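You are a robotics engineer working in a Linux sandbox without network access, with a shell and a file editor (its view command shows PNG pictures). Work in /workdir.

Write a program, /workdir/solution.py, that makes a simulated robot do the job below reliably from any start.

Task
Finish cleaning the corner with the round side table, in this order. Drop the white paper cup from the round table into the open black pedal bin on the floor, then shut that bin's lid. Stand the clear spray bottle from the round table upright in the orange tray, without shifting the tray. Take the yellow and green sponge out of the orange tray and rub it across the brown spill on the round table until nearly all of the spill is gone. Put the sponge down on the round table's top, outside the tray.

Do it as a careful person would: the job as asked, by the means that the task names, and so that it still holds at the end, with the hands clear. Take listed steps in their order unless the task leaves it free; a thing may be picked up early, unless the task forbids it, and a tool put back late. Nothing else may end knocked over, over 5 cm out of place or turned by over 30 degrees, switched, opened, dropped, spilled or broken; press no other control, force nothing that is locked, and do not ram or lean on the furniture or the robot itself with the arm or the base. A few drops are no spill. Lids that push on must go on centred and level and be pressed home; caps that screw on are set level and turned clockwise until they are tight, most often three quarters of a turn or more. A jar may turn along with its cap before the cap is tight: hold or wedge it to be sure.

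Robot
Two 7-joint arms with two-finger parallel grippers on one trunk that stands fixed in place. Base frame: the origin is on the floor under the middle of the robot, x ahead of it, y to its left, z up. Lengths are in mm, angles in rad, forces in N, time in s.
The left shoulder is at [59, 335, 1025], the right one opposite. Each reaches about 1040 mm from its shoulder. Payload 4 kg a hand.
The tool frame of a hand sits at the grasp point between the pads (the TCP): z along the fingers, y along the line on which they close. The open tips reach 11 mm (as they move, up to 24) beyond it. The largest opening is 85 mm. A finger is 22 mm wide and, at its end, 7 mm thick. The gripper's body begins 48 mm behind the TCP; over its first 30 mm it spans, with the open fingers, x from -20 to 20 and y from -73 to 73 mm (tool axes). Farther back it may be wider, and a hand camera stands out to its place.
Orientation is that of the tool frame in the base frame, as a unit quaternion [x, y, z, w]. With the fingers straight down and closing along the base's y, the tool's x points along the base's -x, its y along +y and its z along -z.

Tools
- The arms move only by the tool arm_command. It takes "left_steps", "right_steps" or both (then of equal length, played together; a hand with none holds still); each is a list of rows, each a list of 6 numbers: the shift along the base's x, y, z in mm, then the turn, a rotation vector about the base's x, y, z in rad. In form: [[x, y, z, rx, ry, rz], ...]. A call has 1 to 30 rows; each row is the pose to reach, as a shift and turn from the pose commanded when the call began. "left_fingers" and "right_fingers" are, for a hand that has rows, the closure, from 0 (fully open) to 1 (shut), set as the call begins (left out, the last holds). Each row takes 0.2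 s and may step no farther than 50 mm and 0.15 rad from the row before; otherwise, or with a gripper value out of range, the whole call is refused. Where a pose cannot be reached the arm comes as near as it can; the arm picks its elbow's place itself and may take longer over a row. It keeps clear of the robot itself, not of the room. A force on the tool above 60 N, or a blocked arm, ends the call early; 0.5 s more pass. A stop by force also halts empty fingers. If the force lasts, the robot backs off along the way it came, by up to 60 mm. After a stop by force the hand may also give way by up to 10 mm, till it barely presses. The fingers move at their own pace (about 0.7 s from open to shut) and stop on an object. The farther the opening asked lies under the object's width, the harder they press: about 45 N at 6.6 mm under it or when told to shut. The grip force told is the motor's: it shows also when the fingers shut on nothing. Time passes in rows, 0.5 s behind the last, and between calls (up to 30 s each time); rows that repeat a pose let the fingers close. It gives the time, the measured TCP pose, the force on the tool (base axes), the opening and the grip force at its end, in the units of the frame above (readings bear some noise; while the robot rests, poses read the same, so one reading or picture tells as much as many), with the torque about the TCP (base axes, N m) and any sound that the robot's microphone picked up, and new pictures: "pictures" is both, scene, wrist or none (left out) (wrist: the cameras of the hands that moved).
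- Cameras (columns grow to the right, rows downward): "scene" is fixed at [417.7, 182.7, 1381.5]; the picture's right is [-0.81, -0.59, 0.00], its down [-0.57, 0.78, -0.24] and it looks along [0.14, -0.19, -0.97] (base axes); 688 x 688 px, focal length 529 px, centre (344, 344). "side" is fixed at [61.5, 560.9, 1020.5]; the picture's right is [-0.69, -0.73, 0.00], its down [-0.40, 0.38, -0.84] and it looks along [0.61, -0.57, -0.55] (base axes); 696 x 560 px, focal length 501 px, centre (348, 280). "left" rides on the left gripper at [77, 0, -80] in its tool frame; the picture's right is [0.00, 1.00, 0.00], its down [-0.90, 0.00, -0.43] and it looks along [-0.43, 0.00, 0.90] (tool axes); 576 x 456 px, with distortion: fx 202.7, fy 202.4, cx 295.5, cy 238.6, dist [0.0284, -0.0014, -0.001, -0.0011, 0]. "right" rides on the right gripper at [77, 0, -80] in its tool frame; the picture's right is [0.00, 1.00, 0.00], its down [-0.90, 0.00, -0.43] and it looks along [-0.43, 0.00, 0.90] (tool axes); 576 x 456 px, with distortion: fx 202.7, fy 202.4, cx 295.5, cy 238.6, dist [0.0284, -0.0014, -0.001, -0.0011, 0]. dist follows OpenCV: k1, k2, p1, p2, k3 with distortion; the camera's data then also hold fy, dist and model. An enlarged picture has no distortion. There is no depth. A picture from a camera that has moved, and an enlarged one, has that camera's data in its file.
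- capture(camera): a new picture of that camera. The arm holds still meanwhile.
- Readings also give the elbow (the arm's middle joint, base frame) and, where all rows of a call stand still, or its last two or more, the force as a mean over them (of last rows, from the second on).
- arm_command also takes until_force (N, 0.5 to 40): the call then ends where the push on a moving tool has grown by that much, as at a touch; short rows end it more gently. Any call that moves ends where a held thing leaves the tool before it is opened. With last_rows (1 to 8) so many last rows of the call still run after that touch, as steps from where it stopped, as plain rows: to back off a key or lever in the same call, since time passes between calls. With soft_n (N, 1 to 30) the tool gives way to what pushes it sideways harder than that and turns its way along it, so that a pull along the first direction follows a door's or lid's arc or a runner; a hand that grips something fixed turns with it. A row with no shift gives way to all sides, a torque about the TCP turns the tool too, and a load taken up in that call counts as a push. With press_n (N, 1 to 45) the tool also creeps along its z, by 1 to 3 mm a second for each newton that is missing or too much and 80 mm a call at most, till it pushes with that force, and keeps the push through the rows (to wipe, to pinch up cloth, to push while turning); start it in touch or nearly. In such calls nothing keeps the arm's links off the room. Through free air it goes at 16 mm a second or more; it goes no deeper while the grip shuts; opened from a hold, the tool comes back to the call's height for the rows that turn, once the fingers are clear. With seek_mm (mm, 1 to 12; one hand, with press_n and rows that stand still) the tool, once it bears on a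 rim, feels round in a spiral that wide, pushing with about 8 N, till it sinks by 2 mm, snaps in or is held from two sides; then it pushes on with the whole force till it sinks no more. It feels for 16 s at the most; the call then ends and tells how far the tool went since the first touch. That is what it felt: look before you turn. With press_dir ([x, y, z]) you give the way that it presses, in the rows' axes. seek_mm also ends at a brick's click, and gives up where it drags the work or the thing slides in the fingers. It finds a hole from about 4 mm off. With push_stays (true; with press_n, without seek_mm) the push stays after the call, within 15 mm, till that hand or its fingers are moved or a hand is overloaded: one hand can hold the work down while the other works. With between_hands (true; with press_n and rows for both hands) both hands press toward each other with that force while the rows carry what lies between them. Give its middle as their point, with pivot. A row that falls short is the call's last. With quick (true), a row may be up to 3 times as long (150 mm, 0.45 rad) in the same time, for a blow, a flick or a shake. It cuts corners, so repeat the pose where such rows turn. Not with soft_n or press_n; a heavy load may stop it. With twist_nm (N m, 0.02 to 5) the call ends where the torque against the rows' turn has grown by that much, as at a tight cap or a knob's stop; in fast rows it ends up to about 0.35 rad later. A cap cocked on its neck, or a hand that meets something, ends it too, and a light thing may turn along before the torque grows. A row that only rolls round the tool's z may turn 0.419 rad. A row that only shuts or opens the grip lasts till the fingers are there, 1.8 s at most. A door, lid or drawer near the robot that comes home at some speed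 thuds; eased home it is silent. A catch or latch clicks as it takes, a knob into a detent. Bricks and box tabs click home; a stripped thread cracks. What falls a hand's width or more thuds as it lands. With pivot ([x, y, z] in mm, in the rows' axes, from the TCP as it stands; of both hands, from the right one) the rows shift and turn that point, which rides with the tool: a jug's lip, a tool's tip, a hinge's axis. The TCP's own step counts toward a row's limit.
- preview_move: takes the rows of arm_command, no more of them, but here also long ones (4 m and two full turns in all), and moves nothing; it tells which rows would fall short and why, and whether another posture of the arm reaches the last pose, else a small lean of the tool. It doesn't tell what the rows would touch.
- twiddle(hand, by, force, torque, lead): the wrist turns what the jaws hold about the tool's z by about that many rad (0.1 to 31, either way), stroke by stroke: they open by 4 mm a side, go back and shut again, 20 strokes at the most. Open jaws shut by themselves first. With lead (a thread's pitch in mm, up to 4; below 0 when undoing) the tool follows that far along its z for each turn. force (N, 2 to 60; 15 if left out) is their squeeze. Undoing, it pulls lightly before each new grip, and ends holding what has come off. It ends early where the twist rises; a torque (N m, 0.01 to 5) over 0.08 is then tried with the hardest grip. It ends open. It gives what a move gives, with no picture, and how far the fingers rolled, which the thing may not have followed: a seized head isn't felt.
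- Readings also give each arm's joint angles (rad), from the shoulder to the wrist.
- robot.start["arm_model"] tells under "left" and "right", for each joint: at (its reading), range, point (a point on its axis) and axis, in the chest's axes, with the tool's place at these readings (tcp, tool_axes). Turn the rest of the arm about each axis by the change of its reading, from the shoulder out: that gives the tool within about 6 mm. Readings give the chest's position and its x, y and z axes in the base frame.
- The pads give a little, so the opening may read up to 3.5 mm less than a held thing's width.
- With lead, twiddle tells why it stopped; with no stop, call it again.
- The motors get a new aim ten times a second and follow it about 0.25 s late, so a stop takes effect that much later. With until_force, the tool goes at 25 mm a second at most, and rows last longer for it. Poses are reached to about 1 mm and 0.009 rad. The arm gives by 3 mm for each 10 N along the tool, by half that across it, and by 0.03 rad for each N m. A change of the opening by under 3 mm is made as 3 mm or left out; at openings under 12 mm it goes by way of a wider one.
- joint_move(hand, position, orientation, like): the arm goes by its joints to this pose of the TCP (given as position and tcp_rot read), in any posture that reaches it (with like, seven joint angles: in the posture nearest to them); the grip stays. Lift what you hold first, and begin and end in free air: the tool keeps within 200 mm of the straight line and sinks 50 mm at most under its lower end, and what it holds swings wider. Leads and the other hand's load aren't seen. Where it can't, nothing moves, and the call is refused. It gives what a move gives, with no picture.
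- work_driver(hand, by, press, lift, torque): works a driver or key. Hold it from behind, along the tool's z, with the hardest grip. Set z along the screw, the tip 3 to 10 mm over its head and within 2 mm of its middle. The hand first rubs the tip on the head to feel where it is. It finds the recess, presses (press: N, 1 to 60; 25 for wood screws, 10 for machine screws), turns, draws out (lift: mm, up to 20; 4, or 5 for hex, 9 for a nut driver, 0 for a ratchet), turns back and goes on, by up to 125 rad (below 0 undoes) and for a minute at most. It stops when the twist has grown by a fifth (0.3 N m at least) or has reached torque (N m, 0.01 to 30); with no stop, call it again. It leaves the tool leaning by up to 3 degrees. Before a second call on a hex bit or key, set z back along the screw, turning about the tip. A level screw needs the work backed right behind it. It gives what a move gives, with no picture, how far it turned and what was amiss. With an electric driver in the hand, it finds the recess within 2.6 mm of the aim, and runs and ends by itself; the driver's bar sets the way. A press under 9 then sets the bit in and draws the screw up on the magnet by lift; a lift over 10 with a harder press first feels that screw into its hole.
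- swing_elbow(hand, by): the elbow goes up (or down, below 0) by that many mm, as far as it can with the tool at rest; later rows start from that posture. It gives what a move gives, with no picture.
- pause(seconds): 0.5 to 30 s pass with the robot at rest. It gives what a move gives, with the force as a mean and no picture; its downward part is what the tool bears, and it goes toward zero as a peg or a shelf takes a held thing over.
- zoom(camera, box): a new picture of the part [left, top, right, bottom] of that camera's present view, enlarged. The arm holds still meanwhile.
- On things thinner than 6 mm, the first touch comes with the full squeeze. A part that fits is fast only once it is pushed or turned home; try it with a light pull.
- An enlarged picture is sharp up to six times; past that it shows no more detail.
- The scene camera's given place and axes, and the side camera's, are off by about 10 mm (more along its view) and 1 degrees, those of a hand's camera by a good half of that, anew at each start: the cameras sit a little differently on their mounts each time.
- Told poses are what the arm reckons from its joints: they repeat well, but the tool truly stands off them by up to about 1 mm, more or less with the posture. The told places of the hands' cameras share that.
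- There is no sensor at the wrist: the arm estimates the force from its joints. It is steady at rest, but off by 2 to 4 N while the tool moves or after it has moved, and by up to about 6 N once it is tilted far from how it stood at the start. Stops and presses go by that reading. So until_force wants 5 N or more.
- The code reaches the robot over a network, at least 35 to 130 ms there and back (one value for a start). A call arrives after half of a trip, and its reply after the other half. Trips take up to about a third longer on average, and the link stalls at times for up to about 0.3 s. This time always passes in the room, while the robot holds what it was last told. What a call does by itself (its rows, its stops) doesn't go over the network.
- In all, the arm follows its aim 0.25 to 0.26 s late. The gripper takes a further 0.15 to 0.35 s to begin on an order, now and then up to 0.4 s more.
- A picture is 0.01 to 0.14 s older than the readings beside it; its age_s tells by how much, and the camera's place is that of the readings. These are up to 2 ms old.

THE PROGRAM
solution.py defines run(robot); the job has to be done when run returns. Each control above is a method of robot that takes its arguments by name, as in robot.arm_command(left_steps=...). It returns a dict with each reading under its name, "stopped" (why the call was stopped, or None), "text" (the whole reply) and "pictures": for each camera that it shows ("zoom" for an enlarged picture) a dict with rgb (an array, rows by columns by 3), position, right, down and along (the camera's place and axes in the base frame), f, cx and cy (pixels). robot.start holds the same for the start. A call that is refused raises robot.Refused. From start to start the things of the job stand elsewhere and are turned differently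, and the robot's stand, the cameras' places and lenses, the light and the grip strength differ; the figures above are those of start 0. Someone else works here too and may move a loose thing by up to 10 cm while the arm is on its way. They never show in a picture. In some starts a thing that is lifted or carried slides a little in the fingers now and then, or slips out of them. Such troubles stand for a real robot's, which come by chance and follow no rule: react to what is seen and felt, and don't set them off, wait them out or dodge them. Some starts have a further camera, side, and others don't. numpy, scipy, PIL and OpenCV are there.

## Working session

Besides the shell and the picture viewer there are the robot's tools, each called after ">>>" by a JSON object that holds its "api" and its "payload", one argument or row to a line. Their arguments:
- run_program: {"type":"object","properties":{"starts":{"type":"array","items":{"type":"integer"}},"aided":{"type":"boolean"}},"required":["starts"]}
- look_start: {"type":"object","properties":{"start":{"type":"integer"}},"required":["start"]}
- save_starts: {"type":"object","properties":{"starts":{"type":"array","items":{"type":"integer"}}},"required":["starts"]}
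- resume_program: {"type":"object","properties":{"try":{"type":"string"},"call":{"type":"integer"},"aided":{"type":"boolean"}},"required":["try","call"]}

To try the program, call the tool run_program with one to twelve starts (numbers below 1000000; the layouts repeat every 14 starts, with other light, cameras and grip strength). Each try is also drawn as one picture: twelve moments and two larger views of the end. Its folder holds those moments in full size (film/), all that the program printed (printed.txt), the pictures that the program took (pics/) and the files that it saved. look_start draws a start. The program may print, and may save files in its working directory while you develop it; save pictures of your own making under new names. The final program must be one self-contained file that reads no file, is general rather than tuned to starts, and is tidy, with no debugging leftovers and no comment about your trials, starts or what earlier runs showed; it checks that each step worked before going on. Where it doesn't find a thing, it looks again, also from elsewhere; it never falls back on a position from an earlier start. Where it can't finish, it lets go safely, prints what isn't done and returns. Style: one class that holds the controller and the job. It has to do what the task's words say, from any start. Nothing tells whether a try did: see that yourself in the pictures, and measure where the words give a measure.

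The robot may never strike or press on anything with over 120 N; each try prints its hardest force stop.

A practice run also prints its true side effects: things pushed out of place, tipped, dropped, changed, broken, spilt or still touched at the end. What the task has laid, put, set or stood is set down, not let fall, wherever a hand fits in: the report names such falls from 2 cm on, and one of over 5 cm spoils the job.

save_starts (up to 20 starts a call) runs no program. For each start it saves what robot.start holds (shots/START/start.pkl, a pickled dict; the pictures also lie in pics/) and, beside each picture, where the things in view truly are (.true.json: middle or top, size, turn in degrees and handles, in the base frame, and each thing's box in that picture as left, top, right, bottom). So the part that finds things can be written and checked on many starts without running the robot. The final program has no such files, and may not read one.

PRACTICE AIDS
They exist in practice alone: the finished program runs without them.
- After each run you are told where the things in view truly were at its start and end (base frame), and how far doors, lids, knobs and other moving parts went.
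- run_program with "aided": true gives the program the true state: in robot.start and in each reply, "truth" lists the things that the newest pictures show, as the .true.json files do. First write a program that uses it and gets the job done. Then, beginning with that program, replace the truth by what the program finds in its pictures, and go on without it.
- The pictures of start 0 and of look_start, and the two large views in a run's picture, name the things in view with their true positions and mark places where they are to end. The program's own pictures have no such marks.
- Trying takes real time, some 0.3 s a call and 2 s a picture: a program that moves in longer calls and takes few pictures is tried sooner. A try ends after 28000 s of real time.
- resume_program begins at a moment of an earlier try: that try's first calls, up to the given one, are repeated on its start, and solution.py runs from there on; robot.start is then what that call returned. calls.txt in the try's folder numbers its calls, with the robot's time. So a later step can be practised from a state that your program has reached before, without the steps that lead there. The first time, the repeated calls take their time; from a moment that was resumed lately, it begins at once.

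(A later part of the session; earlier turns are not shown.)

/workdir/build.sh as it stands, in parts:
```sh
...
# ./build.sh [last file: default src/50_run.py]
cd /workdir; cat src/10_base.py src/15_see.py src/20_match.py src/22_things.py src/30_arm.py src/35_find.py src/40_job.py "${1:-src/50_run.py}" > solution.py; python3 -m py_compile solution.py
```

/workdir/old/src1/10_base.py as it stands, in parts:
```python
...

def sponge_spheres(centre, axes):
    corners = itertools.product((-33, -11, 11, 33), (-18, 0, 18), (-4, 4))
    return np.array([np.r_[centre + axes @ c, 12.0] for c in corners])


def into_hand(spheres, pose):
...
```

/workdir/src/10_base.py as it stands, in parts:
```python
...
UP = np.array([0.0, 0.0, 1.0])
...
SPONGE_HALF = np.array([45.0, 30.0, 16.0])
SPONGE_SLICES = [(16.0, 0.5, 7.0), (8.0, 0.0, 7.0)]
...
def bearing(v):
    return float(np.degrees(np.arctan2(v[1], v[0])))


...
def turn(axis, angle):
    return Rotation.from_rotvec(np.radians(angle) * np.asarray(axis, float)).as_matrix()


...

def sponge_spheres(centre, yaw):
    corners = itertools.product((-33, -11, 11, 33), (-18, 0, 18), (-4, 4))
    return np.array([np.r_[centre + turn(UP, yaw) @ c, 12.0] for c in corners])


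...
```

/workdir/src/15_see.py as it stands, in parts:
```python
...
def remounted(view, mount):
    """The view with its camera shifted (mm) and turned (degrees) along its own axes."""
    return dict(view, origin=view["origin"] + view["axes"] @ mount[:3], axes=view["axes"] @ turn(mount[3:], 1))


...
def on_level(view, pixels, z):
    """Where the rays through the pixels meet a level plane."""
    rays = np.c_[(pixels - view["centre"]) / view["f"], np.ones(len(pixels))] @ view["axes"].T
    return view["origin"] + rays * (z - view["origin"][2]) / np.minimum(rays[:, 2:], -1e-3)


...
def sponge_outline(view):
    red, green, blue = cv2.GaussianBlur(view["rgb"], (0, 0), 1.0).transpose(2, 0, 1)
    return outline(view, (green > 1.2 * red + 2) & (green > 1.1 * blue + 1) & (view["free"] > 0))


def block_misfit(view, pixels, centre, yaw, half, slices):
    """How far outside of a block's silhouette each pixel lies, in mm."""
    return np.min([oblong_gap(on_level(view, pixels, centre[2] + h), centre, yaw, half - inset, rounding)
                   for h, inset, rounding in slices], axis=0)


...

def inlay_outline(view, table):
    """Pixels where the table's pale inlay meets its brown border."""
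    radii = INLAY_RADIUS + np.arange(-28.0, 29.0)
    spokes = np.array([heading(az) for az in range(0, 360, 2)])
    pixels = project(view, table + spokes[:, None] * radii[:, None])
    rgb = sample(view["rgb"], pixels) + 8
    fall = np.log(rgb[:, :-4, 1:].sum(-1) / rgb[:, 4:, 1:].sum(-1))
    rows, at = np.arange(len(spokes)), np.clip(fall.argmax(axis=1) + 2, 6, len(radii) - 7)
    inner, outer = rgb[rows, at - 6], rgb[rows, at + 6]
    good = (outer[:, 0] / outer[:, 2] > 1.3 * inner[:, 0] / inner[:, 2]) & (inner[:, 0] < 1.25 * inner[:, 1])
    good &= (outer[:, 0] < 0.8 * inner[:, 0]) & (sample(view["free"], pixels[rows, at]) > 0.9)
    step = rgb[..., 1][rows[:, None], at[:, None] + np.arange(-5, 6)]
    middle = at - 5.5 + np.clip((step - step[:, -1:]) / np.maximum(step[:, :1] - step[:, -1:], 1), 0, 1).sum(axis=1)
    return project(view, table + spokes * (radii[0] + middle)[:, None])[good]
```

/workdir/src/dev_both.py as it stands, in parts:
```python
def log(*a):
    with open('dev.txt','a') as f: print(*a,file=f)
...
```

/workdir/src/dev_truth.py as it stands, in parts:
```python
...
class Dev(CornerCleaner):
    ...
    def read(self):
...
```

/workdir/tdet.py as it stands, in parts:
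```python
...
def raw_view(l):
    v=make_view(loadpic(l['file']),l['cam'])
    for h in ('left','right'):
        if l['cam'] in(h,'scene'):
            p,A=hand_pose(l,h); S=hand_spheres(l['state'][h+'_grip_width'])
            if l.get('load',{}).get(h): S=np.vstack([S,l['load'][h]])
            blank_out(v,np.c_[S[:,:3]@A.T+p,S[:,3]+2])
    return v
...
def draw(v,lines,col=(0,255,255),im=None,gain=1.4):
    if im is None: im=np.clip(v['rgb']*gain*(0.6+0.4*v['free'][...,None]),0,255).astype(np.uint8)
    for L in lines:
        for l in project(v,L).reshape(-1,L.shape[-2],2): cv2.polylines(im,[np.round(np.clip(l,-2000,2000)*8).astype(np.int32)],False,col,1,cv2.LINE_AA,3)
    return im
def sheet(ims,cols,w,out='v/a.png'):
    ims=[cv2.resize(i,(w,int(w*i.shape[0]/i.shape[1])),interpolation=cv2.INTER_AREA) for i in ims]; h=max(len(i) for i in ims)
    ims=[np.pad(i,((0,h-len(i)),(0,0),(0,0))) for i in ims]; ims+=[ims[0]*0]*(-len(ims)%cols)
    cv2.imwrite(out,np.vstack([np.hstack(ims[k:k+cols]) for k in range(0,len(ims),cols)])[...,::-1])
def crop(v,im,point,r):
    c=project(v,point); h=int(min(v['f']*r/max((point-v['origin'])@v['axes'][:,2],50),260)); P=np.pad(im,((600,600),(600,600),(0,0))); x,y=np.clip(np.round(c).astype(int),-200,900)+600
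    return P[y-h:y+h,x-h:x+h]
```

```bash
cd /workdir && cat src/40_job.py src/50_run.py
```

```text
    # ------------------------------------------------------------ the cup

    def cup_grasps(self, hand):
        """Pinches of the cup's wall with one finger inside, as the cup would crumple if squeezed across."""
        rim = self.cup[0] + CUP_HEIGHT * UP
        radial = self.radial(hand, rim)
        grasps, costs = [], []
        for az, tilt, side in itertools.product(radial + np.arange(-70, 71, 10), range(5, 71, 5), (-90, 90)):
            rise = np.interp(tilt, [20, 55], [0, 7])        # slanting pads must not span too much of the round wall
            point = rim + (CUP_RADIUS - 2.5) * heading(az + side) - (4 + rise / 2) * heading(az) + rise * UP
            grasps.append((point, hand_axes(az, tilt)))
            costs.append(((az - radial) / 120) ** 2 + ((tilt - 20) / 50) ** 2 + side / 900)
        return self.rated(hand, grasps, costs, {"cup": None, "table": 12}, backed, AJAR)

    def fallen_cup_grasps(self, hand):
        """Grasps close to the bottom, where the cup is stiff."""
        return self.rated(hand, *self.grasps_across(hand, self.cup, [12]), {"cup": None, "table": 6}, backed)

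    def drop_pose(self, hand):
        mouth = self.bin[0]
        poses, costs = [], []
        for az, tilt, height in itertools.product((-20, 0, 20), range(15, 66, 5), (60, 85, 115)):
            axes = hand_axes(self.radial(hand, mouth) + az, tilt)
            poses.append((mouth + height * UP - axes @ self.load_centre(hand), axes))
            costs.append((az / 60) ** 2 + ((tilt - 25) / 20) ** 2 + height / 100)
        return poses[int(np.argmin(costs + self.crowding(hand, poses, hand_spheres(OPEN))))]

    def bring_over_bin(self, hand):
        for _ in range(3):
            mouth = self.bin[0]
            if not self.carry(hand, self.drop_pose(hand)):
                return False
            self.find_bin(hand)
            if np.linalg.norm(self.bin[0] - mouth) < 25:
                return True
        return False

    def drop_cup(self, find, plan, opening, squeeze):
        """Take the cup to the bin; True if it is seen in there afterwards."""
        hand = min(self.arms, key=lambda h: plan(h)[1].min() + 0.5 * (h == "left"))
        if self.close_in(hand, find, plan, backed, opening):
            spheres, self.cup = rod_spheres(*self.cup, [(22, 24), (42, 31)]), None
            if self.pick_up(hand, [squeeze], spheres) and self.bring_over_bin(hand):
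                self.let_go(hand, backed)
        self.withdraw(hand, backed)
        return not self.find_cup() and self.cup_in_bin()

    def bin_the_cup(self):
        if self.seek(self.find_cup):
            return self.drop_cup(self.find_cup, self.cup_grasps, AJAR, 3)
        self.cup = None
        if self.seek(self.cup_in_bin, self.bin[0]):
            return True
        return self.find_fallen_cup() and self.drop_cup(self.find_fallen_cup, self.fallen_cup_grasps, OPEN, 43)

    # ------------------------------------------------------------ the lid

    def lid_pose(self, angle, depth):
        """The open fingers on either side of the lid's free edge, reaching over it by depth."""
        hinge, along, normal = self.lid_frame(angle)
        az = self.bin[1]
        lean = np.interp(angle, [10, 98], [62, 18])
        axes = turn(heading(az + 90), -lean) @ hand_axes(az - 90, 0)
        return hinge + LID_LENGTH * along + 7 * normal + (depth - finger_tip(60)) * axes[:, 2], axes

    def ease_lid_down(self, hand):
        self.grip(hand, 60)
        for _ in range(3):
            aim = self.lid_pose(self.bin[2], -50)
            if not self.travel(hand, aim):
                return
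            self.find_bin(hand)
            if pose_gap(aim, self.lid_pose(self.bin[2], -50))[0] < 25:
                break
        angle = self.bin[2]
        if not self.follow(hand, [self.lid_pose(angle, -25), self.lid_pose(angle, 32)], 12.0, until_force=10):
            self.back_off(hand, backed, 60)
        elif self.follow(hand, [self.lid_pose(a, 32) for a in np.arange(angle, 11, -4.0)], 25.0):
            self.follow(hand, [self.lid_pose(12, -25)], 6.0)
            self.bin = (*self.bin[:2], 0.0)
        else:
            self.back_off(hand, backed, 60)

    def press_lid_home(self, hand):
        """Feel with the shut fingers whether the lid lies on the bin, and press it if it doesn't."""
        hinge, along, _ = self.lid_frame(0)
        above = (hinge + 200 * along + (70 + finger_tip(0)) * UP, hand_axes(self.radial(hand, hinge), 10))
        self.grip(hand, 0)
        if not self.travel(hand, above):
            return False
        for force in (6, 15, 30):
            touched = self.lower(hand, self.pose(hand)[0][2] - finger_tip(0) - hinge[2] - 15, force)
            height = self.pose(hand)[0][2] - finger_tip(0) - hinge[2]
            if not touched or height < LID_THICKNESS + 5:
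                break
        self.follow(hand, [above], 20.0)
        return touched and height < LID_THICKNESS + 5

    def shut_the_lid(self):
        hand = "left"
        self.find_bin()
        if self.bin[2] > 30:
            self.ease_lid_down(hand)
        shut = self.bin[2] <= 30 and self.press_lid_home(hand)
        self.rest(hand)
        self.grip(hand, OPEN)
        self.find_bin()
        return shut

    # ------------------------------------------------------------ the bottle

    @staticmethod
    def level_retreat(pose, distance):
        """Back from an upright thing, rising and steepening so that the wrist stays off the trunk."""
        az = bearing(pose[1][:, 2])
        return pose[0] + distance * (0.35 * UP - heading(az)), turn(heading(az + 90), 0.14 * distance) @ pose[1]

    def bottle_grasps(self, hand):
        foot, axis = self.bottle
        radial = self.radial(hand, foot)
        options = list(itertools.product(radial + np.arange(-60, 61, 10), (64, 68, 72)))
        grasps = [backed((foot + 82 * axis, hand_axes(az, tilt)), 5) for az, tilt in options]
        costs = [((az - radial - 10) / 100) ** 2 + ((tilt - 67) / 10) ** 2 for az, tilt in options]
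        return self.rated(hand, grasps, costs, {"bottle": 14, "trigger": 10, "table": 12}, self.level_retreat)

    def fallen_bottle_grasps(self, hand, bottle=None):
        grasps, costs = self.grasps_across(hand, bottle or self.bottle, [88] if bottle else [88, 102, 70, 50, 30])
        wanted = {"bottle": 6, "trigger": 6, "table": 6, "tray": 10}
        return self.rated(hand, grasps, costs, wanted, backed, ROUND_BOTTLE)

    def held_bottle(self, hand, pose):
        """The held bottle's foot and axis with the hand at a pose."""
        foot, head = pose[0] + self.load[hand][[0, -1], :3] @ pose[1].T
        return foot, (head - foot) / np.linalg.norm(head - foot)

    def bottle_poses(self, hand, feet, upright):
        """For each of the feet, several poses that stand or lay the held bottle there, and their costs."""
        axis = self.held_bottle(hand, self.pose(hand))[1]
        axes = Rotation.align_vectors(UP if upright else axis * [1, 1, 0], axis)[0].as_matrix() @ self.pose(hand)[1]
        poses, costs = [], []
        for foot, az in itertools.product(feet, range(-45, 46, 15) if upright else range(-90, 91, 15)):
            turned = turn(UP, self.radial(hand, foot) + az - 90 - bearing(axes[:, 1])) @ axes
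            poses.append((foot - turned @ self.load[hand][0, :3], turned))
            costs.append((az / 120) ** 2)
        return poses, costs + self.crowding(hand, poses, self.load[hand], {"table": None})

    def feet_in_tray(self):
        """Places for the bottle in the tray, with costs that keep it off the hands' way to the sponge."""
        centre, yaw = self.tray
        feet = centre + grid(range(-72, 73, 12), range(-48, 49, 12), [TRAY_FLOOR]) @ turn(UP, yaw).T
        if self.sponge is None:
            return feet, np.zeros(len(feet))
        approach = self.sponge[0] - np.arange(0, 200, 10)[:, None] * heading(bearing(self.sponge[0]) - 15)
        return feet, (np.maximum(160 - KDTree(approach[:, :2]).query(feet[:, :2])[0], 0) / 50) ** 2

    def bottle_place(self, hand):
        """The pose that stands the held bottle in the tray, with room for the hand to leave."""
        feet, foot_costs = self.feet_in_tray()
        poses, costs = self.bottle_poses(hand, feet, True)
        costs += np.repeat(foot_costs, len(poses) // len(feet))
        for distance in (0, 40, 90):
            leaving = [self.level_retreat(pose, distance) for pose in poses]
            costs += self.crowding(hand, leaving, hand_spheres(OPEN), {"table": 12, "tray": 15}) / 2
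        return poses[int(np.argmin(costs))] if np.isfinite(costs.min()) else None

    def set_bottle_down(self, hand):
        """Bring the bottle over its place, make sure that the tray has stayed, and lower it till it stands."""
        for _ in range(4):
            place, tray = self.bottle_place(hand), self.tray
            if place is None or not self.carry(hand, shifted(place, 38 * UP)):
                return False
            if not (self.find_tray(hand) or self.find_tray()):
                self.carry(hand, shifted(self.level_retreat(place, 200), 80 * UP))
                self.find_tray()
            elif np.linalg.norm(self.tray[0] - tray[0]) < 10:
                if not (self.lower(hand, 63) and self.still_holds(hand)):
                    return False
                if self.pose(hand)[0][2] < place[0][2] + 18:
                    return True
                self.follow(hand, [shifted(self.pose(hand), 25 * UP)], 12.0)        # it slid far and may hang askew
                self.find_held_bottle(hand)
        return False

    def lay_bottle_down(self, hand):
        """Lay the held bottle where the hand can take it anew in a way that lets it be stood up."""
        feet = self.support(spots(self.table, TABLE_RADIUS - 45, 26)) + BOTTLE_RADIUS * UP
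        poses, costs = self.bottle_poses(hand, feet, False)
        costs += self.crowding(hand, poses, hand_spheres(OPEN), {"table": None, "tray": 10})
        for k in np.flatnonzero(np.isfinite(costs)):
            foot, axis = self.held_bottle(hand, poses[k])
            on_table = np.linalg.norm(foot + BOTTLE_HEIGHT * axis - self.table) < TABLE_RADIUS - 30
            costs[k] += min(self.fallen_bottle_grasps(hand, (foot, axis))[1].min(), 5) if on_table else np.inf
        if np.isfinite(costs.min()) and self.carry(hand, shifted(poses[int(np.argmin(costs))], 20 * UP)):
            self.lower(hand, 28)
            self.bottle = self.held_bottle(hand, self.pose(hand))
            self.let_go(hand, backed)

    def move_bottle(self, find, plan, retreat, opening):
        """Take the bottle to the tray; True if it is seen upright in there afterwards."""
        hand, stands = "right", False
        if self.close_in(hand, find, plan, retreat, opening):
            spheres, upright, self.bottle = bottle_spheres(*self.bottle), self.bottle[1] is UP, None
            if self.pick_up(hand, [36], spheres) and self.set_bottle_down(hand):
                self.bottle = (self.held_bottle(hand, self.pose(hand))[0], UP)
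                self.let_go(hand, self.level_retreat)
                stands = self.find_bottle(hand) and self.in_tray(self.bottle[0])
            elif self.load[hand] is not None and not upright:
                self.lay_bottle_down(hand)
        self.withdraw(hand, retreat)
        return stands

    def stand_the_bottle(self):
        if self.seek(self.find_bottle):
            return (self.in_tray(self.bottle[0])
                    or self.move_bottle(self.find_bottle, self.bottle_grasps, self.level_retreat, OPEN))
        return (self.find_fallen_bottle()
                and self.move_bottle(self.find_fallen_bottle, self.fallen_bottle_grasps, backed, ROUND_BOTTLE))

    def check_bottle_and_tray(self):
        return self.stand_the_bottle() and np.linalg.norm(self.tray[0] - self.tray_home) < 15

    # ------------------------------------------------------------ the sponge

    @staticmethod
    def steep_retreat(pose, distance):
        return shifted(pose, distance * (0.6 * UP - 0.45 * pose[1][:, 2]))

    @staticmethod
    def sponge_pose(centre, az, tilt):
        """The grasp across the sponge's width, with the tips a little over its underside."""
        t = np.radians(tilt)
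        height = finger_tip(44) * np.cos(t) + 11 * np.sin(t) + 10 - SPONGE_HALF[2]
        return centre + height * UP - 8 * np.sin(t) * heading(az), hand_axes(az, tilt)

    def sponge_grasps(self, hand, sponge=None):
        """Grasps on the sponge, also askew or off its middle; on a given sponge, only square ones."""
        centre, yaw = sponge or self.sponge
        radial = self.radial(hand, centre)
        off = wrap(yaw - radial, 180)
        liberties = ([0], [0], [0]) if sponge else ((0, -12, 12, -24, 24), (0, -20), (0, -7, 7))
        grasps, costs = [], []
        for tilt, skew, along, across in itertools.product(range(10, 51, 5), *liberties):
            if abs(skew) / 3 + abs(across) < 12:
                az = radial + off + skew
                grasps.append(self.sponge_pose(centre + turn(UP, radial + off) @ [along, across, 0], az, tilt))
                askew = abs(skew) / 16 + (abs(along) + 2 * abs(across)) / 30
                costs.append(((tilt - 30) / 40) ** 2 + (off / 120) ** 2 + askew)
        return self.rated(hand, grasps, costs, {"sponge": None, "table": 8, "tray": 10}, self.steep_retreat)

    def take_sponge(self, hand):
        if not self.close_in(hand, self.find_sponge, self.sponge_grasps, self.steep_retreat):
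            return False
        (position, axes), centre = self.pose(hand), self.sponge[0]
        between_pads = centre - ((centre - position) @ axes[:, 1]) * axes[:, 1]
        self.sponge = None
        return self.pick_up(hand, [53, 42], sponge_spheres(between_pads, bearing(axes[:, 2])))

    def sponge_pose_at(self, hand, foot, az):
        """The pose that puts the held sponge flat on foot with its length along az."""
        axes = self.taken_at[hand][1]
        axes = turn(UP, az - bearing(axes[:, 2])) @ axes
        return foot + SPONGE_HALF[2] * UP - axes @ self.load_centre(hand), axes

    def set_sponge_down(self, hand, near, in_tray):
        """Lay the held sponge close to a point, where the right hand can take it, and see it lie."""
        options = []
        for dx, dy, az in itertools.product(range(-90, 91, 15), range(-90, 91, 15), range(-40, 41, 10)):
            foot = np.array([near[0] + dx, near[1] + dy, self.table[2] + TRAY_FLOOR * in_tray])
            if self.in_tray(foot) == in_tray and np.linalg.norm(foot - self.table) < TABLE_RADIUS - 60:
                options.append((foot, az))
        poses = [self.sponge_pose_at(hand, *option) for option in options]
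        costs = np.array([(np.linalg.norm((foot - near)[:2]) / 200) ** 2 for foot, _ in options])
        costs += self.crowding(hand, poses, self.load[hand], {"table": None, "tray": 15})
        costs += self.crowding(hand, poses, hand_spheres(OPEN), {"table": None, "tray": 10})
        for k in np.flatnonzero(costs < costs.min() + 1):
            laid = (options[k][0] + SPONGE_HALF[2] * UP, options[k][1])
            costs[k] += min(self.sponge_grasps("right", laid)[1].min(), 5) - 5
        if np.isinf(costs.min()) or not self.carry(hand, shifted(poses[int(np.argmin(costs))], 12 * UP)):
            return False
        self.lower(hand, 18)
        self.let_go(hand, self.steep_retreat)
        return self.find_sponge(hand)

    def fetch_sponge(self):
        """Get the sponge into the right hand; the left one first turns it if it lies crosswise."""
        if self.load["right"] is not None:
            return True
        self.withdraw("right", self.steep_retreat)
        if not self.seek(self.find_sponge):
            return False
        if self.sponge_grasps("right")[1].min() > max(0.8, self.sponge_grasps("left")[1].min()):
            centre = self.sponge[0]
            turned = self.take_sponge("left") and self.set_sponge_down("left", centre, self.in_tray(centre))
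            self.withdraw("left", self.steep_retreat)
            if not turned:
                return False
        return self.take_sponge("right")

    def strokes(self, hand, spill):
        """Sideways strokes, as (first pose, last pose), that together cover the spill's points."""
        if not len(spill):
            return []
        lanes = []
        middle = spill.mean(axis=0)
        radial = self.radial(hand, middle)
        spheres = hand_spheres(self.opening(hand))
        for az in radial + np.arange(-45, 46, 7.5):
            along, across = heading(az), heading(az + 90)
            a, b = (spill - middle) @ along, (spill - middle) @ across
            stops = np.arange(b.min() - 24, b.max() + 30, 6.0)
            origin = self.sponge_pose_at(hand, middle, az)
            for offset in np.arange(a.min() - 24, a.max() + 30, 6.0):
                shifts = offset * along + stops[:, None] * across
                poses = [shifted(origin, shift) for shift in shifts]
                free = np.linalg.norm((middle + shifts - self.table)[:, :2], axis=1) < TABLE_RADIUS - 30
                free &= self.strain(hand, origin[0] + shifts, origin[1]) < 1
                for body, room in ((self.load[hand], 8), (spheres, 14)):
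                    for name, gap in self.clearances(poses, body).items():
                        free &= (gap > room) | (name == "table")
                free = np.flatnonzero(free)
                run = max(np.split(free, np.flatnonzero(np.diff(free) > 1) + 1), key=len)
                if len(run) > 3:
                    covered = (abs(a - offset) < 34) & (b > stops[run[0]] - 18) & (b < stops[run[-1]] + 18)
                    worth = covered * (1 - abs(a - offset) / 300 - abs(az - radial) / 400)
                    lanes.append((worth, b, stops[run], [poses[k] for k in run]))
        strokes, left = [], np.ones(len(spill), bool)
        while lanes and len(strokes) < 4:
            worth, b, stops, poses = max(lanes, key=lambda lane: lane[0] @ left)
            gained = left & (worth > 0)
            if gained.sum() <= 0.01 * len(spill):
                break
            first, last = (int(np.argmin(abs(stops - end))) for end in (b[gained].min() - 24, b[gained].max() + 24))
            strokes.append((poses[first], poses[last]))
            left &= ~gained
        return strokes

    def rub(self, hand, first, last):
        """Press the sponge on the table and draw it along a stroke and back."""
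        if not self.carry(hand, shifted(first, 12 * UP)):
            return False
        self.lower(hand, 18)
        start = self.pose(hand)
        rows = rows_from(start, sample_path([start, shifted(start, last[0] - first[0]), start], 15.0))
        self.command(hand, rows[:30], press_n=8, press_dir=[0, 0, -1])
        self.follow(hand, [shifted(self.pose(hand), 16 * UP)], 12.0)
        return self.still_holds(hand)

    def wipe_the_spill(self):
        hand = "right"
        if self.load[hand] is None and not self.seek(self.find_spill):
            return False
        if not self.fetch_sponge():
            return False
        middle = self.spill.mean(axis=0)
        az = self.radial(hand, middle)
        for _ in range(3):
            if not all(self.rub(hand, *stroke) for stroke in self.strokes(hand, self.remains)):
                return False
            if not self.carry(hand, (middle - 175 * heading(az) + 130 * UP, hand_axes(az, 30))):
                return False
            self.find_spill(hand)
            if len(self.remains) < 0.02 * len(self.spill):
                return True
        if len(self.remains) < 0.06 * len(self.spill):
            return True
        self.set_sponge_down(hand, middle, False)       # another grasp may reach what is left
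        return False

    def put_the_sponge_down(self):
        hand = "right"
        if self.load[hand] is None and not (self.seek(self.find_sponge) and self.sponge_on_table()):
            self.fetch_sponge()
        if self.load[hand] is not None:
            self.set_sponge_down(hand, self.table if self.spill is None else self.spill.mean(axis=0), False)
        self.withdraw(hand, self.steep_retreat)
        return self.seek(self.find_sponge) and self.sponge_on_table()

    def sponge_on_table(self):
        centre = self.sponge[0]
        return (oblong_gap(centre, *self.tray, TRAY_HALF) > 25
                and np.linalg.norm(centre - self.table) < TABLE_RADIUS - 20)

    def in_tray(self, point):
        return bool(oblong_gap(point, *self.tray, TRAY_HALF) < -15)

    # ------------------------------------------------------------ the whole job

    def succeeds(self, step, *arguments):
        """Try a step a few times; a refused call or a fit that breaks down only ends that attempt."""
        for _ in range(6):
            try:
                if step(*arguments):
                    return True
            except (self.robot.Refused, ValueError) as trouble:
                print("An attempt was given up:", trouble)
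        return False

    def work(self):
        steps = {"dropping the cup into the bin": self.bin_the_cup,
                 "shutting the bin's lid": self.shut_the_lid,
                 "standing the bottle in the tray": self.stand_the_bottle,
                 "wiping up the spill": self.wipe_the_spill,
                 "putting the sponge down on the table": self.put_the_sponge_down,
                 "leaving the bottle upright in the tray and the tray where it stood": self.check_bottle_and_tray}
        undone = list(steps)
        if all([self.succeeds(self.wake, hand) for hand in self.arms]) and self.succeeds(self.survey):
            for name, step in steps.items():
                if self.succeeds(step):
                    undone.remove(name)
                elif step != self.wipe_the_spill:       # the sponge is put down even if some of the spill stays
                    break
        for hand in self.arms:
            self.succeeds(self.withdraw, hand, self.steep_retreat)
        print("Not done: " + "; ".join(undone) if undone else "The corner is clean.")


def run(robot):
    CornerCleaner(robot).work()
```

```bash
cd /workdir && cat src/dev_log.py src/dev_slip.py; cat sim.py; cat t19.py; cat td2.py tdet.py | head -80; cat lg.sh
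```

```text
def log(*a):
    with open('dev.txt','a') as f: print(*a,file=f)
class Dev(CornerCleaner):
    T={}
    def command(self, hand, rows, **options):
        ok=super().command(hand, rows, **options); o=self.state
        extra=[l[:110] for l in o['text'].split('\n') if l and not l.startswith(('left_','right_','chest','clock','left joints','right joints'))]
        import inspect
        who=[f.function for f in inspect.stack(0)[1:8] if f.function not in('follow','work','run','succeeds','<genexpr>','<listcomp>','st')][:3]
        log(hand[0],o['clock'],len(rows),'/'.join(who),np.round(o[hand+'_position']).astype(int),np.round(o[hand+'_joint angles'],2).tolist(),'F',o[hand+'_wrist_force'],'w',o[hand+'_grip_width'],o[hand+'_grasp_force'],extra or '')
        return ok
    def travel(self,hand,goal,step=35.):
        ok=super().travel(hand,goal,step)
        if not ok: log('TRAVEL FAILED',hand,goal[0].round(),self.state['stopped'])
        return ok
    def succeeds(self,step,*a):
        def st():
            r=step(*a)
            if not a or not r: log('STEP',step.__name__,r)
            return r
        return super().succeeds(st)
    def picture(self,hand,around):
        import json,inspect
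        p=super().picture(hand,around)
        with open('log.jsonl','a') as f: f.write(json.dumps({'cam':hand or 'scene','who':[f.function for f in inspect.stack(0)[2:6]],'T':{},'mounts':{k:v.tolist() for k,v in self.mounts.items()},'state':{k:v for k,v in self.state.items() if k.startswith(('left_','right_'))},'load':{h:None if v is None else v.tolist() for h,v in self.load.items()}})+'\n')
        return p
def _wrap(name,attr):
    def f(self,hand=None):
        r=getattr(CornerCleaner,name)(self,hand); v=getattr(self,attr)
        if attr=='remains': v=None if v is None else (len(v),len(self.spill))
        log('  ',name,hand,bool(r),None if v is None else [np.round(x,1).tolist() for x in v]); return r
    f.__name__=name; setattr(Dev,name,f)
for n,a in (('find_cup','cup'),('find_bottle','bottle'),('find_sponge','sponge'),('find_bin','bin'),('find_tray','tray'),('find_table','table'),('find_spill','remains'),('find_fallen_cup','cup'),('find_fallen_bottle','bottle'),('cup_in_bin','bin')): _wrap(n,a)

def run(robot):
    c=Dev(robot); c.work()

class Slippy(Dev):
    """practice only: lets one held thing slip out once, part of the way through a carry"""
    def __init__(self,robot):
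        super().__init__(robot)
        self.rng=np.random.default_rng(int(abs(sum(robot.start['left_position']))*10)+SEED)
        self.victim=self.rng.choice(VICTIMS); self.part=self.rng.uniform(0.1,0.85); self.asked={}
    def grip(self,hand,opening):
        self.asked[hand]=opening; super().grip(hand,opening)
    def command(self,hand,rows,**o):
        import inspect
        who=[f.function for f in inspect.stack(0)[1:10]]
        if self.victim in who and 'carry' in who and self.load[hand] is not None and len(rows)>3:
            part=self.part*(0.3 if self.victim=='bring_over_bin' else 1)
            log('INJECT',self.victim,round(self.part,2)); self.victim=None
            super().command(hand,rows[:max(1,int(part*len(rows)))],**o)
            w=self.asked[hand]
            super().command(hand,[[0.]*6],**{hand+'_fingers':float(1-(72 if w>41 else 50 if w>20 else 16)/OPEN)})
            super().command(hand,[[0.]*6],**{hand+'_fingers':float(1-w/OPEN)})
            self.robot.capture(camera=hand); self.robot.capture(camera='scene')
            return False
        return super().command(hand,rows,**o)
SEED=1; VICTIMS=['rub','rub','set_sponge_down','set_sponge_down','bring_over_bin']
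def run(robot):
    Slippy(robot).work()
"""offline: the real planner on a kinematic stand-in, with true places; things can be displaced"""
import sys,os,time,numpy as np
from data import code
from mock import Mock
G=code('10_base.py','15_see.py','20_match.py','22_things.py','30_arm.py','35_find.py','40_job.py'); globals().update(G)
U=heading(-45.); V=heading(45.)
NAMES={'cup':'used paper cup','bottle':'spray bottle','sponge':'sponge'}
class Sim(CornerCleaner):
    def __init__(s,start,moves={}):
        super().__init__(Mock(start,{NAMES[k]:v for k,v in moves.items()})); s.log=[]; s.wiped=0
        for h in s.arms: s.take_rest_posture(h)
        s.survey()
    def survey(s):
        T=s.robot.T; s.table=np.array(T['spot']['top'])+[138,53,0]; s.desk=(s.table+46*U+239*UP,U)
        t=T['orange tray']; s.tray=(np.array(t['top'])-3*UP,t['yaw']); s.place_bin(None)
        s.cup,s.bottle,s.sponge=s.cup_in(None),s.bottle_in(None),s.sponge_in(None); return True
    def look(s,*a): return None
    def place_tray(s,v): return True
    def place_bin(s,v): T=s.robot.T; s.bin=(np.r_[T['inner pail']['centre'][:2],312.],48.,T['floor bin lid']['now']); return True
    def held(s,n): return any(v[0]==NAMES[n] for v in s.robot.held.values())
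    def cup_in(s,v):
        c=np.array(s.robot.T['used paper cup']['centre']); return None if s.held('cup') or c[2]<500 else (np.r_[c[:2],521.],UP)
    def bottle_in(s,v):
        c=np.array(s.robot.T['spray bottle']['centre']); return None if s.held('bottle') else (s.support(c[None,:2])[0],UP)
    def sponge_in(s,v):
        t=s.robot.T['sponge']; c=np.array(t['corners']); e=max((c[1]-c[0],c[2]-c[1]),key=lambda v:np.linalg.norm(v[:2]))
        return None if s.held('sponge') else (s.support(np.array(t['centre'])[None,:2])[0]+16*UP,wrap(bearing(e),180))
    def cup_in_bin(s,hand=None): return s.robot.T['used paper cup']['centre'][2]<500
    def find_spill(s,hand=None):
        o=np.array(s.robot.T['spot']['top'])
        if s.spill is None: s.spill=s.remains=np.array([o+a*U+b*V for a in range(-72,73,3) for b in range(-56,57,3) if (a/72)**2+(b/56)**2<1])
        return True
    def rub(s,hand,first,last):
        ok=super().rub(hand,first,last)
        if ok:
            c=s.load[hand][:,:3].mean(axis=0); az=bearing(first[1][:,2])
            s.remains=s.remains[np.min([oblong_gap(s.remains,p+a@c,az,SPONGE_HALF) for p,a in sample_path([first,last],5.)+[first]],axis=0)>-5]
        return ok
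    def travel(s,hand,goal,step=35.):
        ok=super().travel(hand,goal,step)
        if not ok:
            import inspect; s.log.append('travel:'+hand[0]+':'+inspect.stack(0)[1].function)
        return ok
    def command(s,hand,rows,**o):
        start=s.pose(hand); ok=super().command(hand,rows,**o)
        if s.state['stopped']=='fall short': s.log.append('short')
        if 'until_force' in o and rows[-1][2]<-5 and abs(rows[-1][0])<1 or 'press_n' in o or hand+'_fingers' in o: return ok
        poses=sample_path([start]+[(start[0]+r[:3],Rotation.from_rotvec(r[3:]).as_matrix()@start[1]) for r in np.array(rows)],6.)
        for n,g in s.clearances(poses,hand_spheres(s.opening(hand))).items():
            if g.min()<1 and n not in('lid','sponge','bin') and not(n=='cup' and s.opening(hand)<40 and 'until_force' in o): s.log.append(f'graze:{n}{g.min():.0f}')
        if s.load[hand] is not None:
            for n,g in s.clearances(poses,s.load[hand]).items():
                if g.min()<1 and n not in('table',): s.log.append(f'loadgraze:{n}{g.min():.0f}')
        return ok
    def room(s,p): return round((p-s.table)@U),round((p-s.table)@V)
def legal(c,name,d):
    """is the displaced thing on the table and clear of the others"""
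    t=getattr(c,name); p=t[0]+d
    if name=='sponge': S=sponge_spheres(p+(0 if c.in_tray(p) else -3)*UP,t[1])
    else: S=rod_spheres(p,UP,[(30,24),(55,33)] if name=='cup' else [(25,22),(50,22),(100,22),(150,36)])
    setattr(c,name,None); g=c.obstacles(S[:,:3]); setattr(c,name,t)
    return all((g[k]-S[:,3]).min()>3 for k in g if k!='table') and np.linalg.norm((p-c.table)[:2])<TABLE_RADIUS-35
def ascii_map(c,name,f,R=100,step=20):
    t=getattr(c,name)
    for a in range(R,-R-1,-step):
        row=''
        for b in range(R,-R-1,-step):
            d=a*U+b*V
            if np.hypot(a,b)>R+1: row+='    '; continue
            if not legal(c,name,d): row+='   .'; continue
            setattr(c,name,(t[0]+d,t[1])); v=f(); setattr(c,name,t); row+='   X' if np.isinf(v) else f'{min(v,9.9):4.1f}'
        print(f'{a+c.room(t[0])[0]:5d}',row)
from t16 import *
go([(st,None,None,['bin_the_cup','shut_the_lid','stand_the_bottle','wipe_the_spill','put_the_sponge_down']) for st in range(14)])
"""views of recorded Dev frames, with the mounts and state that the run had"""
from tdet import *
def vw(l): return remounted(raw_view(l),np.array(l['mounts'][l['cam']]))
"""offline harness: calibrated views of recorded frames"""
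from data import *
import cv2,pickle,os,time
G=code('10_base.py','15_see.py','20_match.py','22_things.py'); globals().update(G)
cams=['scene','left','right']
SIG={'scene':np.r_[10,10,15,1,1,1.],'left':np.r_[6,6,8,.6,.6,.6],'right':np.r_[6,6,8,.6,.6,.6]}
def hand_pose(l,h): return np.array(l['state'][h+'_position']),Rotation.from_quat(l['state'][h+'_tcp_rot']).as_matrix()
def raw_view(l):
    v=make_view(loadpic(l['file']),l['cam'])
    for h in ('left','right'):
        if l['cam'] in(h,'scene'):
            p,A=hand_pose(l,h); S=hand_spheres(l['state'][h+'_grip_width'])
            if l.get('load',{}).get(h): S=np.vstack([S,l['load'][h]])
            blank_out(v,np.c_[S[:,:3]@A.T+p,S[:,3]+2])
    return v
def truths(T):
    return np.array(T['spot']['top'])+[138,53,0],(np.array(T['orange tray']['top'])-3*UP,T['orange tray']['yaw'])
def mounts(run):
    f=f'/tmp/mounts_{run}.pkl'
    if os.path.exists(f): return pickle.load(open(f,'rb'))
    F=frames(run); table,tray=truths(F[0]['T']); V=[raw_view(l) for l in F[1:6]]; O=[(tray_outline(v),inlay_outline(v,table)) for v in V]
    def res(x):
        out=[]
        for v,(a,b) in zip(V,O):
            w=remounted(v,x[6*cams.index(v['camera']):][:6]); t=table+np.r_[x[18:20],0]
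            out+=[block_misfit(w,a[::3],tray[0]+np.r_[x[20:22],0],tray[1]+x[22],TRAY_HALF,TRAY_SLICES),np.linalg.norm(on_level(w,b[::2],t[2])-t,axis=1)-INLAY_RADIUS]
        e=np.concatenate(out); e=np.sign(e)*np.sqrt(2*np.log1p((e/1.5)**2/2))*1.5*0.5
        return np.r_[e,np.concatenate([x[6*k:6*k+6]/SIG[c] for k,c in enumerate(cams)]),x[18:]/300]
    x=least_squares(res,np.zeros(23)).x; m={c:x[6*k:6*k+6] for k,c in enumerate(cams)}; pickle.dump(m,open(f,'wb')); return m
def view_of(run,l): return remounted(raw_view(l),mounts(run)[l['cam']])
def draw(v,lines,col=(0,255,255),im=None,gain=1.4):
    if im is None: im=np.clip(v['rgb']*gain*(0.6+0.4*v['free'][...,None]),0,255).astype(np.uint8)
    for L in lines:
        for l in project(v,L).reshape(-1,L.shape[-2],2): cv2.polylines(im,[np.round(np.clip(l,-2000,2000)*8).astype(np.int32)],False,col,1,cv2.LINE_AA,3)
    return im
def sheet(ims,cols,w,out='v/a.png'):
    ims=[cv2.resize(i,(w,int(w*i.shape[0]/i.shape[1])),interpolation=cv2.INTER_AREA) for i in ims]; h=max(len(i) for i in ims)
    ims=[np.pad(i,((0,h-len(i)),(0,0),(0,0))) for i in ims]; ims+=[ims[0]*0]*(-len(ims)%cols)
    cv2.imwrite(out,np.vstack([np.hstack(ims[k:k+cols]) for k in range(0,len(ims),cols)])[...,::-1])
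def crop(v,im,point,r):
    c=project(v,point); h=int(min(v['f']*r/max((point-v['origin'])@v['axes'][:,2],50),260)); P=np.pad(im,((600,600),(600,600),(0,0))); x,y=np.clip(np.round(c).astype(int),-200,900)+600
    return P[y-h:y+h,x-h:x+h]
#!/bin/bash
# lg.sh run [from-pattern] [n]: short log
sed -E 's/ \[[-0-9., ]{30,}\] F/ F/' runs/$1/dev.txt | awk -v p="${2:-.}" 'f||$0~p{f=1;print}' | head -${3:-80} | cut -c1-210
```

```bash
cd /workdir && cat data.py | head -40; ls runs/029_start111/pics | grep png | tr '\n' ' '; echo; ls runs/029_start113/pics | grep png | tr '\n' ' '; echo; grep -n INJECT runs/029_*/dev.txt; ls runs/029_start111
```

```text
import json,glob,numpy as np
from geo import loadpic
def frames(run):
    L=[json.loads(l) for l in open(f'runs/{run}/log.jsonl')]
    P=[f for f in sorted(glob.glob(f'runs/{run}/pics/*.png')) if '/000_' not in f]
    assert len(L)==len(P),(run,len(L),len(P))
    for l,f in zip(L,P): l['file']=f
    return L
def code(*files):
    g={}; exec(''.join(open('src/'+f).read() for f in files),g); return g
RUNS=[f'010_start{s}' for s in range(14,26)]
000_left.png 000_right.png 000_scene.png 000_side.png 007_scene.png 008_zoom.png 011_left.png 015_left.png 021_right.png 025_right.png 030_scene.png 031_zoom.png 036_right.png 038_right.png 041_right.png 043_right.png 050_right.png 056_zoom.png 057_zoom.png 058_scene.png 063_left.png 079_scene.png 080_zoom.png 083_right.png 086_right.png 088_right.png 090_right.png 096_right.png 101_right.png 105_zoom.png 106_zoom.png 109_left.png 112_left.png 114_left.png 116_left.png 128_left.png 134_right.png 136_right.png 138_right.png 140_right.png 150_right.png 152_scene.png 154_zoom.png 159_zoom.png 163_right.png 166_right.png 169_right.png 172_right.png 175_right.png 178_right.png 180_right.png 182_right.png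 207_right.png 229_zoom.png 236_zoom.png 240_left.png 243_left.png 248_right.png 251_right.png 256_zoom.png 257_zoom.png 258_zoom.png 261_left.png 264_left.png 270_right.png 273_right.png 277_zoom.png 278_zoom.png 279_zoom.png 282_left.png 285_left.png 292_right.png 295_right.png 299_zoom.png 300_zoom.png 301_zoom.png 304_left.png 308_left.png 313_right.png 316_right.png 320_zoom.png 321_zoom.png 324_left.png 328_left.png 334_right.png 337_right.png 341_zoom.png 342_zoom.png 346_left.png 349_left.png 354_right.png 357_right.png 361_zoom.png 362_zoom.png 365_left.png 369_left.png 375_right.png 378_right.png 382_zoom.png 383_zoom.png 386_left.png 390_left.png 395_right.png 398_right.png 402_zoom.png 403_zoom.png 406_left.png 409_left.png 416_right.png 419_right.png 423_zoom.png 424_zoom.png 427_left.png 430_left.png 436_right.png 439_right.png 443_zoom.png 444_zoom.png 447_left.png 450_left.png 456_right.png 460_right.png 464_zoom.png 465_zoom.png 468_left.png 471_left.png 476_right.png 479_right.png 483_zoom.png 484_zoom.png 488_left.png 491_left.png 497_right.png 500_right.png 504_zoom.png 505_zoom.png 508_left.png 511_left.png 517_right.png 520_right.png 524_zoom.png 525_zoom.png 528_left.png 531_left.png 537_right.png 540_right.png 545_zoom.png 546_zoom.png 549_left.png 552_left.png 557_right.png 560_right.png 564_zoom.png 565_zoom.png 568_left.png 571_left.png 578_right.png 581_right.png 585_zoom.png 586_zoom.png 589_left.png 592_left.png 597_right.png 600_right.png 605_zoom.png 606_zoom.png 609_left.png 612_left.png 618_right.png 621_right.png 625_zoom.png 626_zoom.png 629_left.png 632_left.png 638_right.png 641_right.png 645_zoom.png 646_zoom.png 649_left.png 652_left.png 658_right.png 661_right.png 665_zoom.png 666_zoom.png 669_left.png 673_left.png 678_right.png 681_right.png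 685_zoom.png 
000_left.png 000_right.png 000_scene.png 000_side.png 007_scene.png 008_zoom.png 011_left.png 015_left.png 021_right.png 024_right.png 029_scene.png 030_zoom.png 035_right.png 037_right.png 040_right.png 042_right.png 049_right.png 055_zoom.png 056_zoom.png 057_scene.png 061_left.png 079_scene.png 080_zoom.png 083_right.png 086_right.png 088_right.png 090_right.png 096_right.png 101_right.png 104_zoom.png 105_zoom.png 109_left.png 111_left.png 113_left.png 115_left.png 127_left.png 132_right.png 135_right.png 137_right.png 139_right.png 149_right.png 150_scene.png 152_zoom.png 157_zoom.png 161_right.png 163_right.png 165_right.png 167_right.png 197_right.png 212_right.png 226_right.png 233_right.png 234_zoom.png 237_zoom.png 240_right.png 242_right.png 244_right.png 247_right.png 265_right.png 271_right.png 274_zoom.png 275_zoom.png 
runs/029_start106/dev.txt:97:INJECT rub 0.65
runs/029_start107/dev.txt:87:INJECT set_sponge_down 0.6
runs/029_start108/dev.txt:23:INJECT bring_over_bin 0.59
runs/029_start109/dev.txt:87:INJECT set_sponge_down 0.61
runs/029_start110/dev.txt:97:INJECT rub 0.57
runs/029_start111/dev.txt:97:INJECT rub 0.45
runs/029_start112/dev.txt:30:INJECT bring_over_bin 0.68
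runs/029_start113/dev.txt:97:INJECT rub 0.48
calls.txt
dev.txt
film
film.png
log.jsonl
pics
printed.txt
solution.py
```

```bash
cd /workdir && python3 - <<'EOF'
import re
def sub(f,a,b,n=1):
    s=open(f).read(); assert s.count(a)==n,(f,a,s.count(a)); open(f,'w').write(s.replace(a,b))
sub('src/10_base.py','''def sponge_spheres(centre, yaw):
    corners = itertools.product((-33, -11, 11, 33), (-18, 0, 18), (-4, 4))
    return np.array([np.r_[centre + turn(UP, yaw) @ c, 12.0] for c in corners])
''','''def sponge_spheres(centre, axes):
    """The second sphere sits right over the first."""
    corners = itertools.product((-33, -11, 11, 33), (-18, 0, 18), (-4, 4))
    return np.array([np.r_[centre + axes @ c, 12.0] for c in corners])
''')
sub('src/15_see.py','''def inlay_outline(view, table):''','''def fit_sponge(views, guess):
    """The (middle, axes) of the sponge in any attitude, or None if the views don't agree on one."""
    outlines = [sponge_outline(view)[::3] for view in views]

    def misfits(x):
        axes, parts = turn(x[3:], 1), []
        for view, pixels in zip(views, outlines):
            own = dict(view, origin=(view["origin"] - x[:3]) @ axes, axes=axes.T @ view["axes"])
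            parts.append(block_misfit(own, pixels, np.zeros(3), 0, SPONGE_HALF[:2], SPONGE_SLICES))
        return np.concatenate(parts)

    if sum(len(pixels) > 10 for pixels in outlines) < 2:
        return None
    fits = [least_squares(misfits, np.r_[guess, 0, 0, yaw], loss="cauchy", f_scale=1.5) for yaw in range(-75, 76, 30)]
    fit = min(fits, key=lambda fit: fit.cost)
    return (fit.x[:3], turn(fit.x[3:], 1)) if np.mean(abs(fit.fun) < 4) > 0.6 else None


def inlay_outline(view, table):''')
EOF
cat > t40.py <<'EOF'
from tdet import *
import json,glob,sys
def fr(run,skip):
    L=[json.loads(l) for l in open(f'runs/{run}/log.jsonl')]
    P=[f for f in sorted(glob.glob(f'runs/{run}/pics/*.png')) if '/000_' not in f and int(f.split('/')[-1][:3]) not in skip]
    assert len(L)==len(P)
    for l,f in zip(L,P): l['file']=f
    return {int(l['file'].split('/')[-1][:3]):l for l in L}
def vw(l): return remounted(raw_view(l),np.array(l['mounts'][l['cam']]))
def wire(c,A):
    out=[]
    for h in(16,8,-16):
        out.append(c+np.array([[45,30,h],[45,-30,h],[-45,-30,h],[-45,30,h],[45,30,h]])@A.T)
    return np.array(out)
ims=[]
for run,skip,sets in (('029_start111',(152,154),[(159,163,166),(159,163,166,169,172)]),('029_start113',(150,152),[(157,161),(157,161,163,165)])):
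    try: F=fr(run,skip)
    except AssertionError: print('skip mismatch'); continue
    for ids in sets:
        V=[vw(F[i]) for i in ids]
        g=np.median(on_level(V[0],sponge_outline(V[0]),551.),axis=0)
        t=time.time(); r=fit_sponge(V,g); print(run,ids,r and (r[0].round(),r[1][:,2].round(2),bearing(r[1][:,0])),round(time.time()-t,2))
    for v in V[:4]:
        im=draw(v,[wire(*r)]) 
        for p in sponge_outline(v): cv2.circle(im,tuple(np.round(p).astype(int)),0,(255,0,0))
        ims.append(crop(v,im,r[0],90))
sheet(ims,4,300)
EOF
grep -n "capture" runs/029_start111/calls.txt | sed -n 24,34p; python3 t40.py
```

```text
95:95 158.3 s capture
105:105 170.7 s capture
110:110 180.6 s capture
112:112 184.7 s capture
114:114 187.1 s capture
116:116 189.4 s capture
125:125 201.1 s capture
126:126 201.2 s capture
136:136 215.0 s capture
139:139 217.1 s capture
142:142 220.0 s capture
029_start111 (159, 163, 166) (array([789., -77., 566.]), array([0.65, 0.4 , 0.65]), 32.00097115577978) 0.26
029_start111 (159, 163, 166, 169, 172) (array([789., -78., 563.]), array([0.64, 0.38, 0.66]), 33.50708089189402) 0.64
029_start113 (157, 161) (array([ 692., -137.,  564.]), array([-0.55, -0.31,  0.78]), 14.792034767692645) 0.27
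029_start113 (157, 161, 163, 165) (array([ 692., -137.,  565.]), array([-0.55, -0.33,  0.77]), 14.526713986948927) 0.37
```

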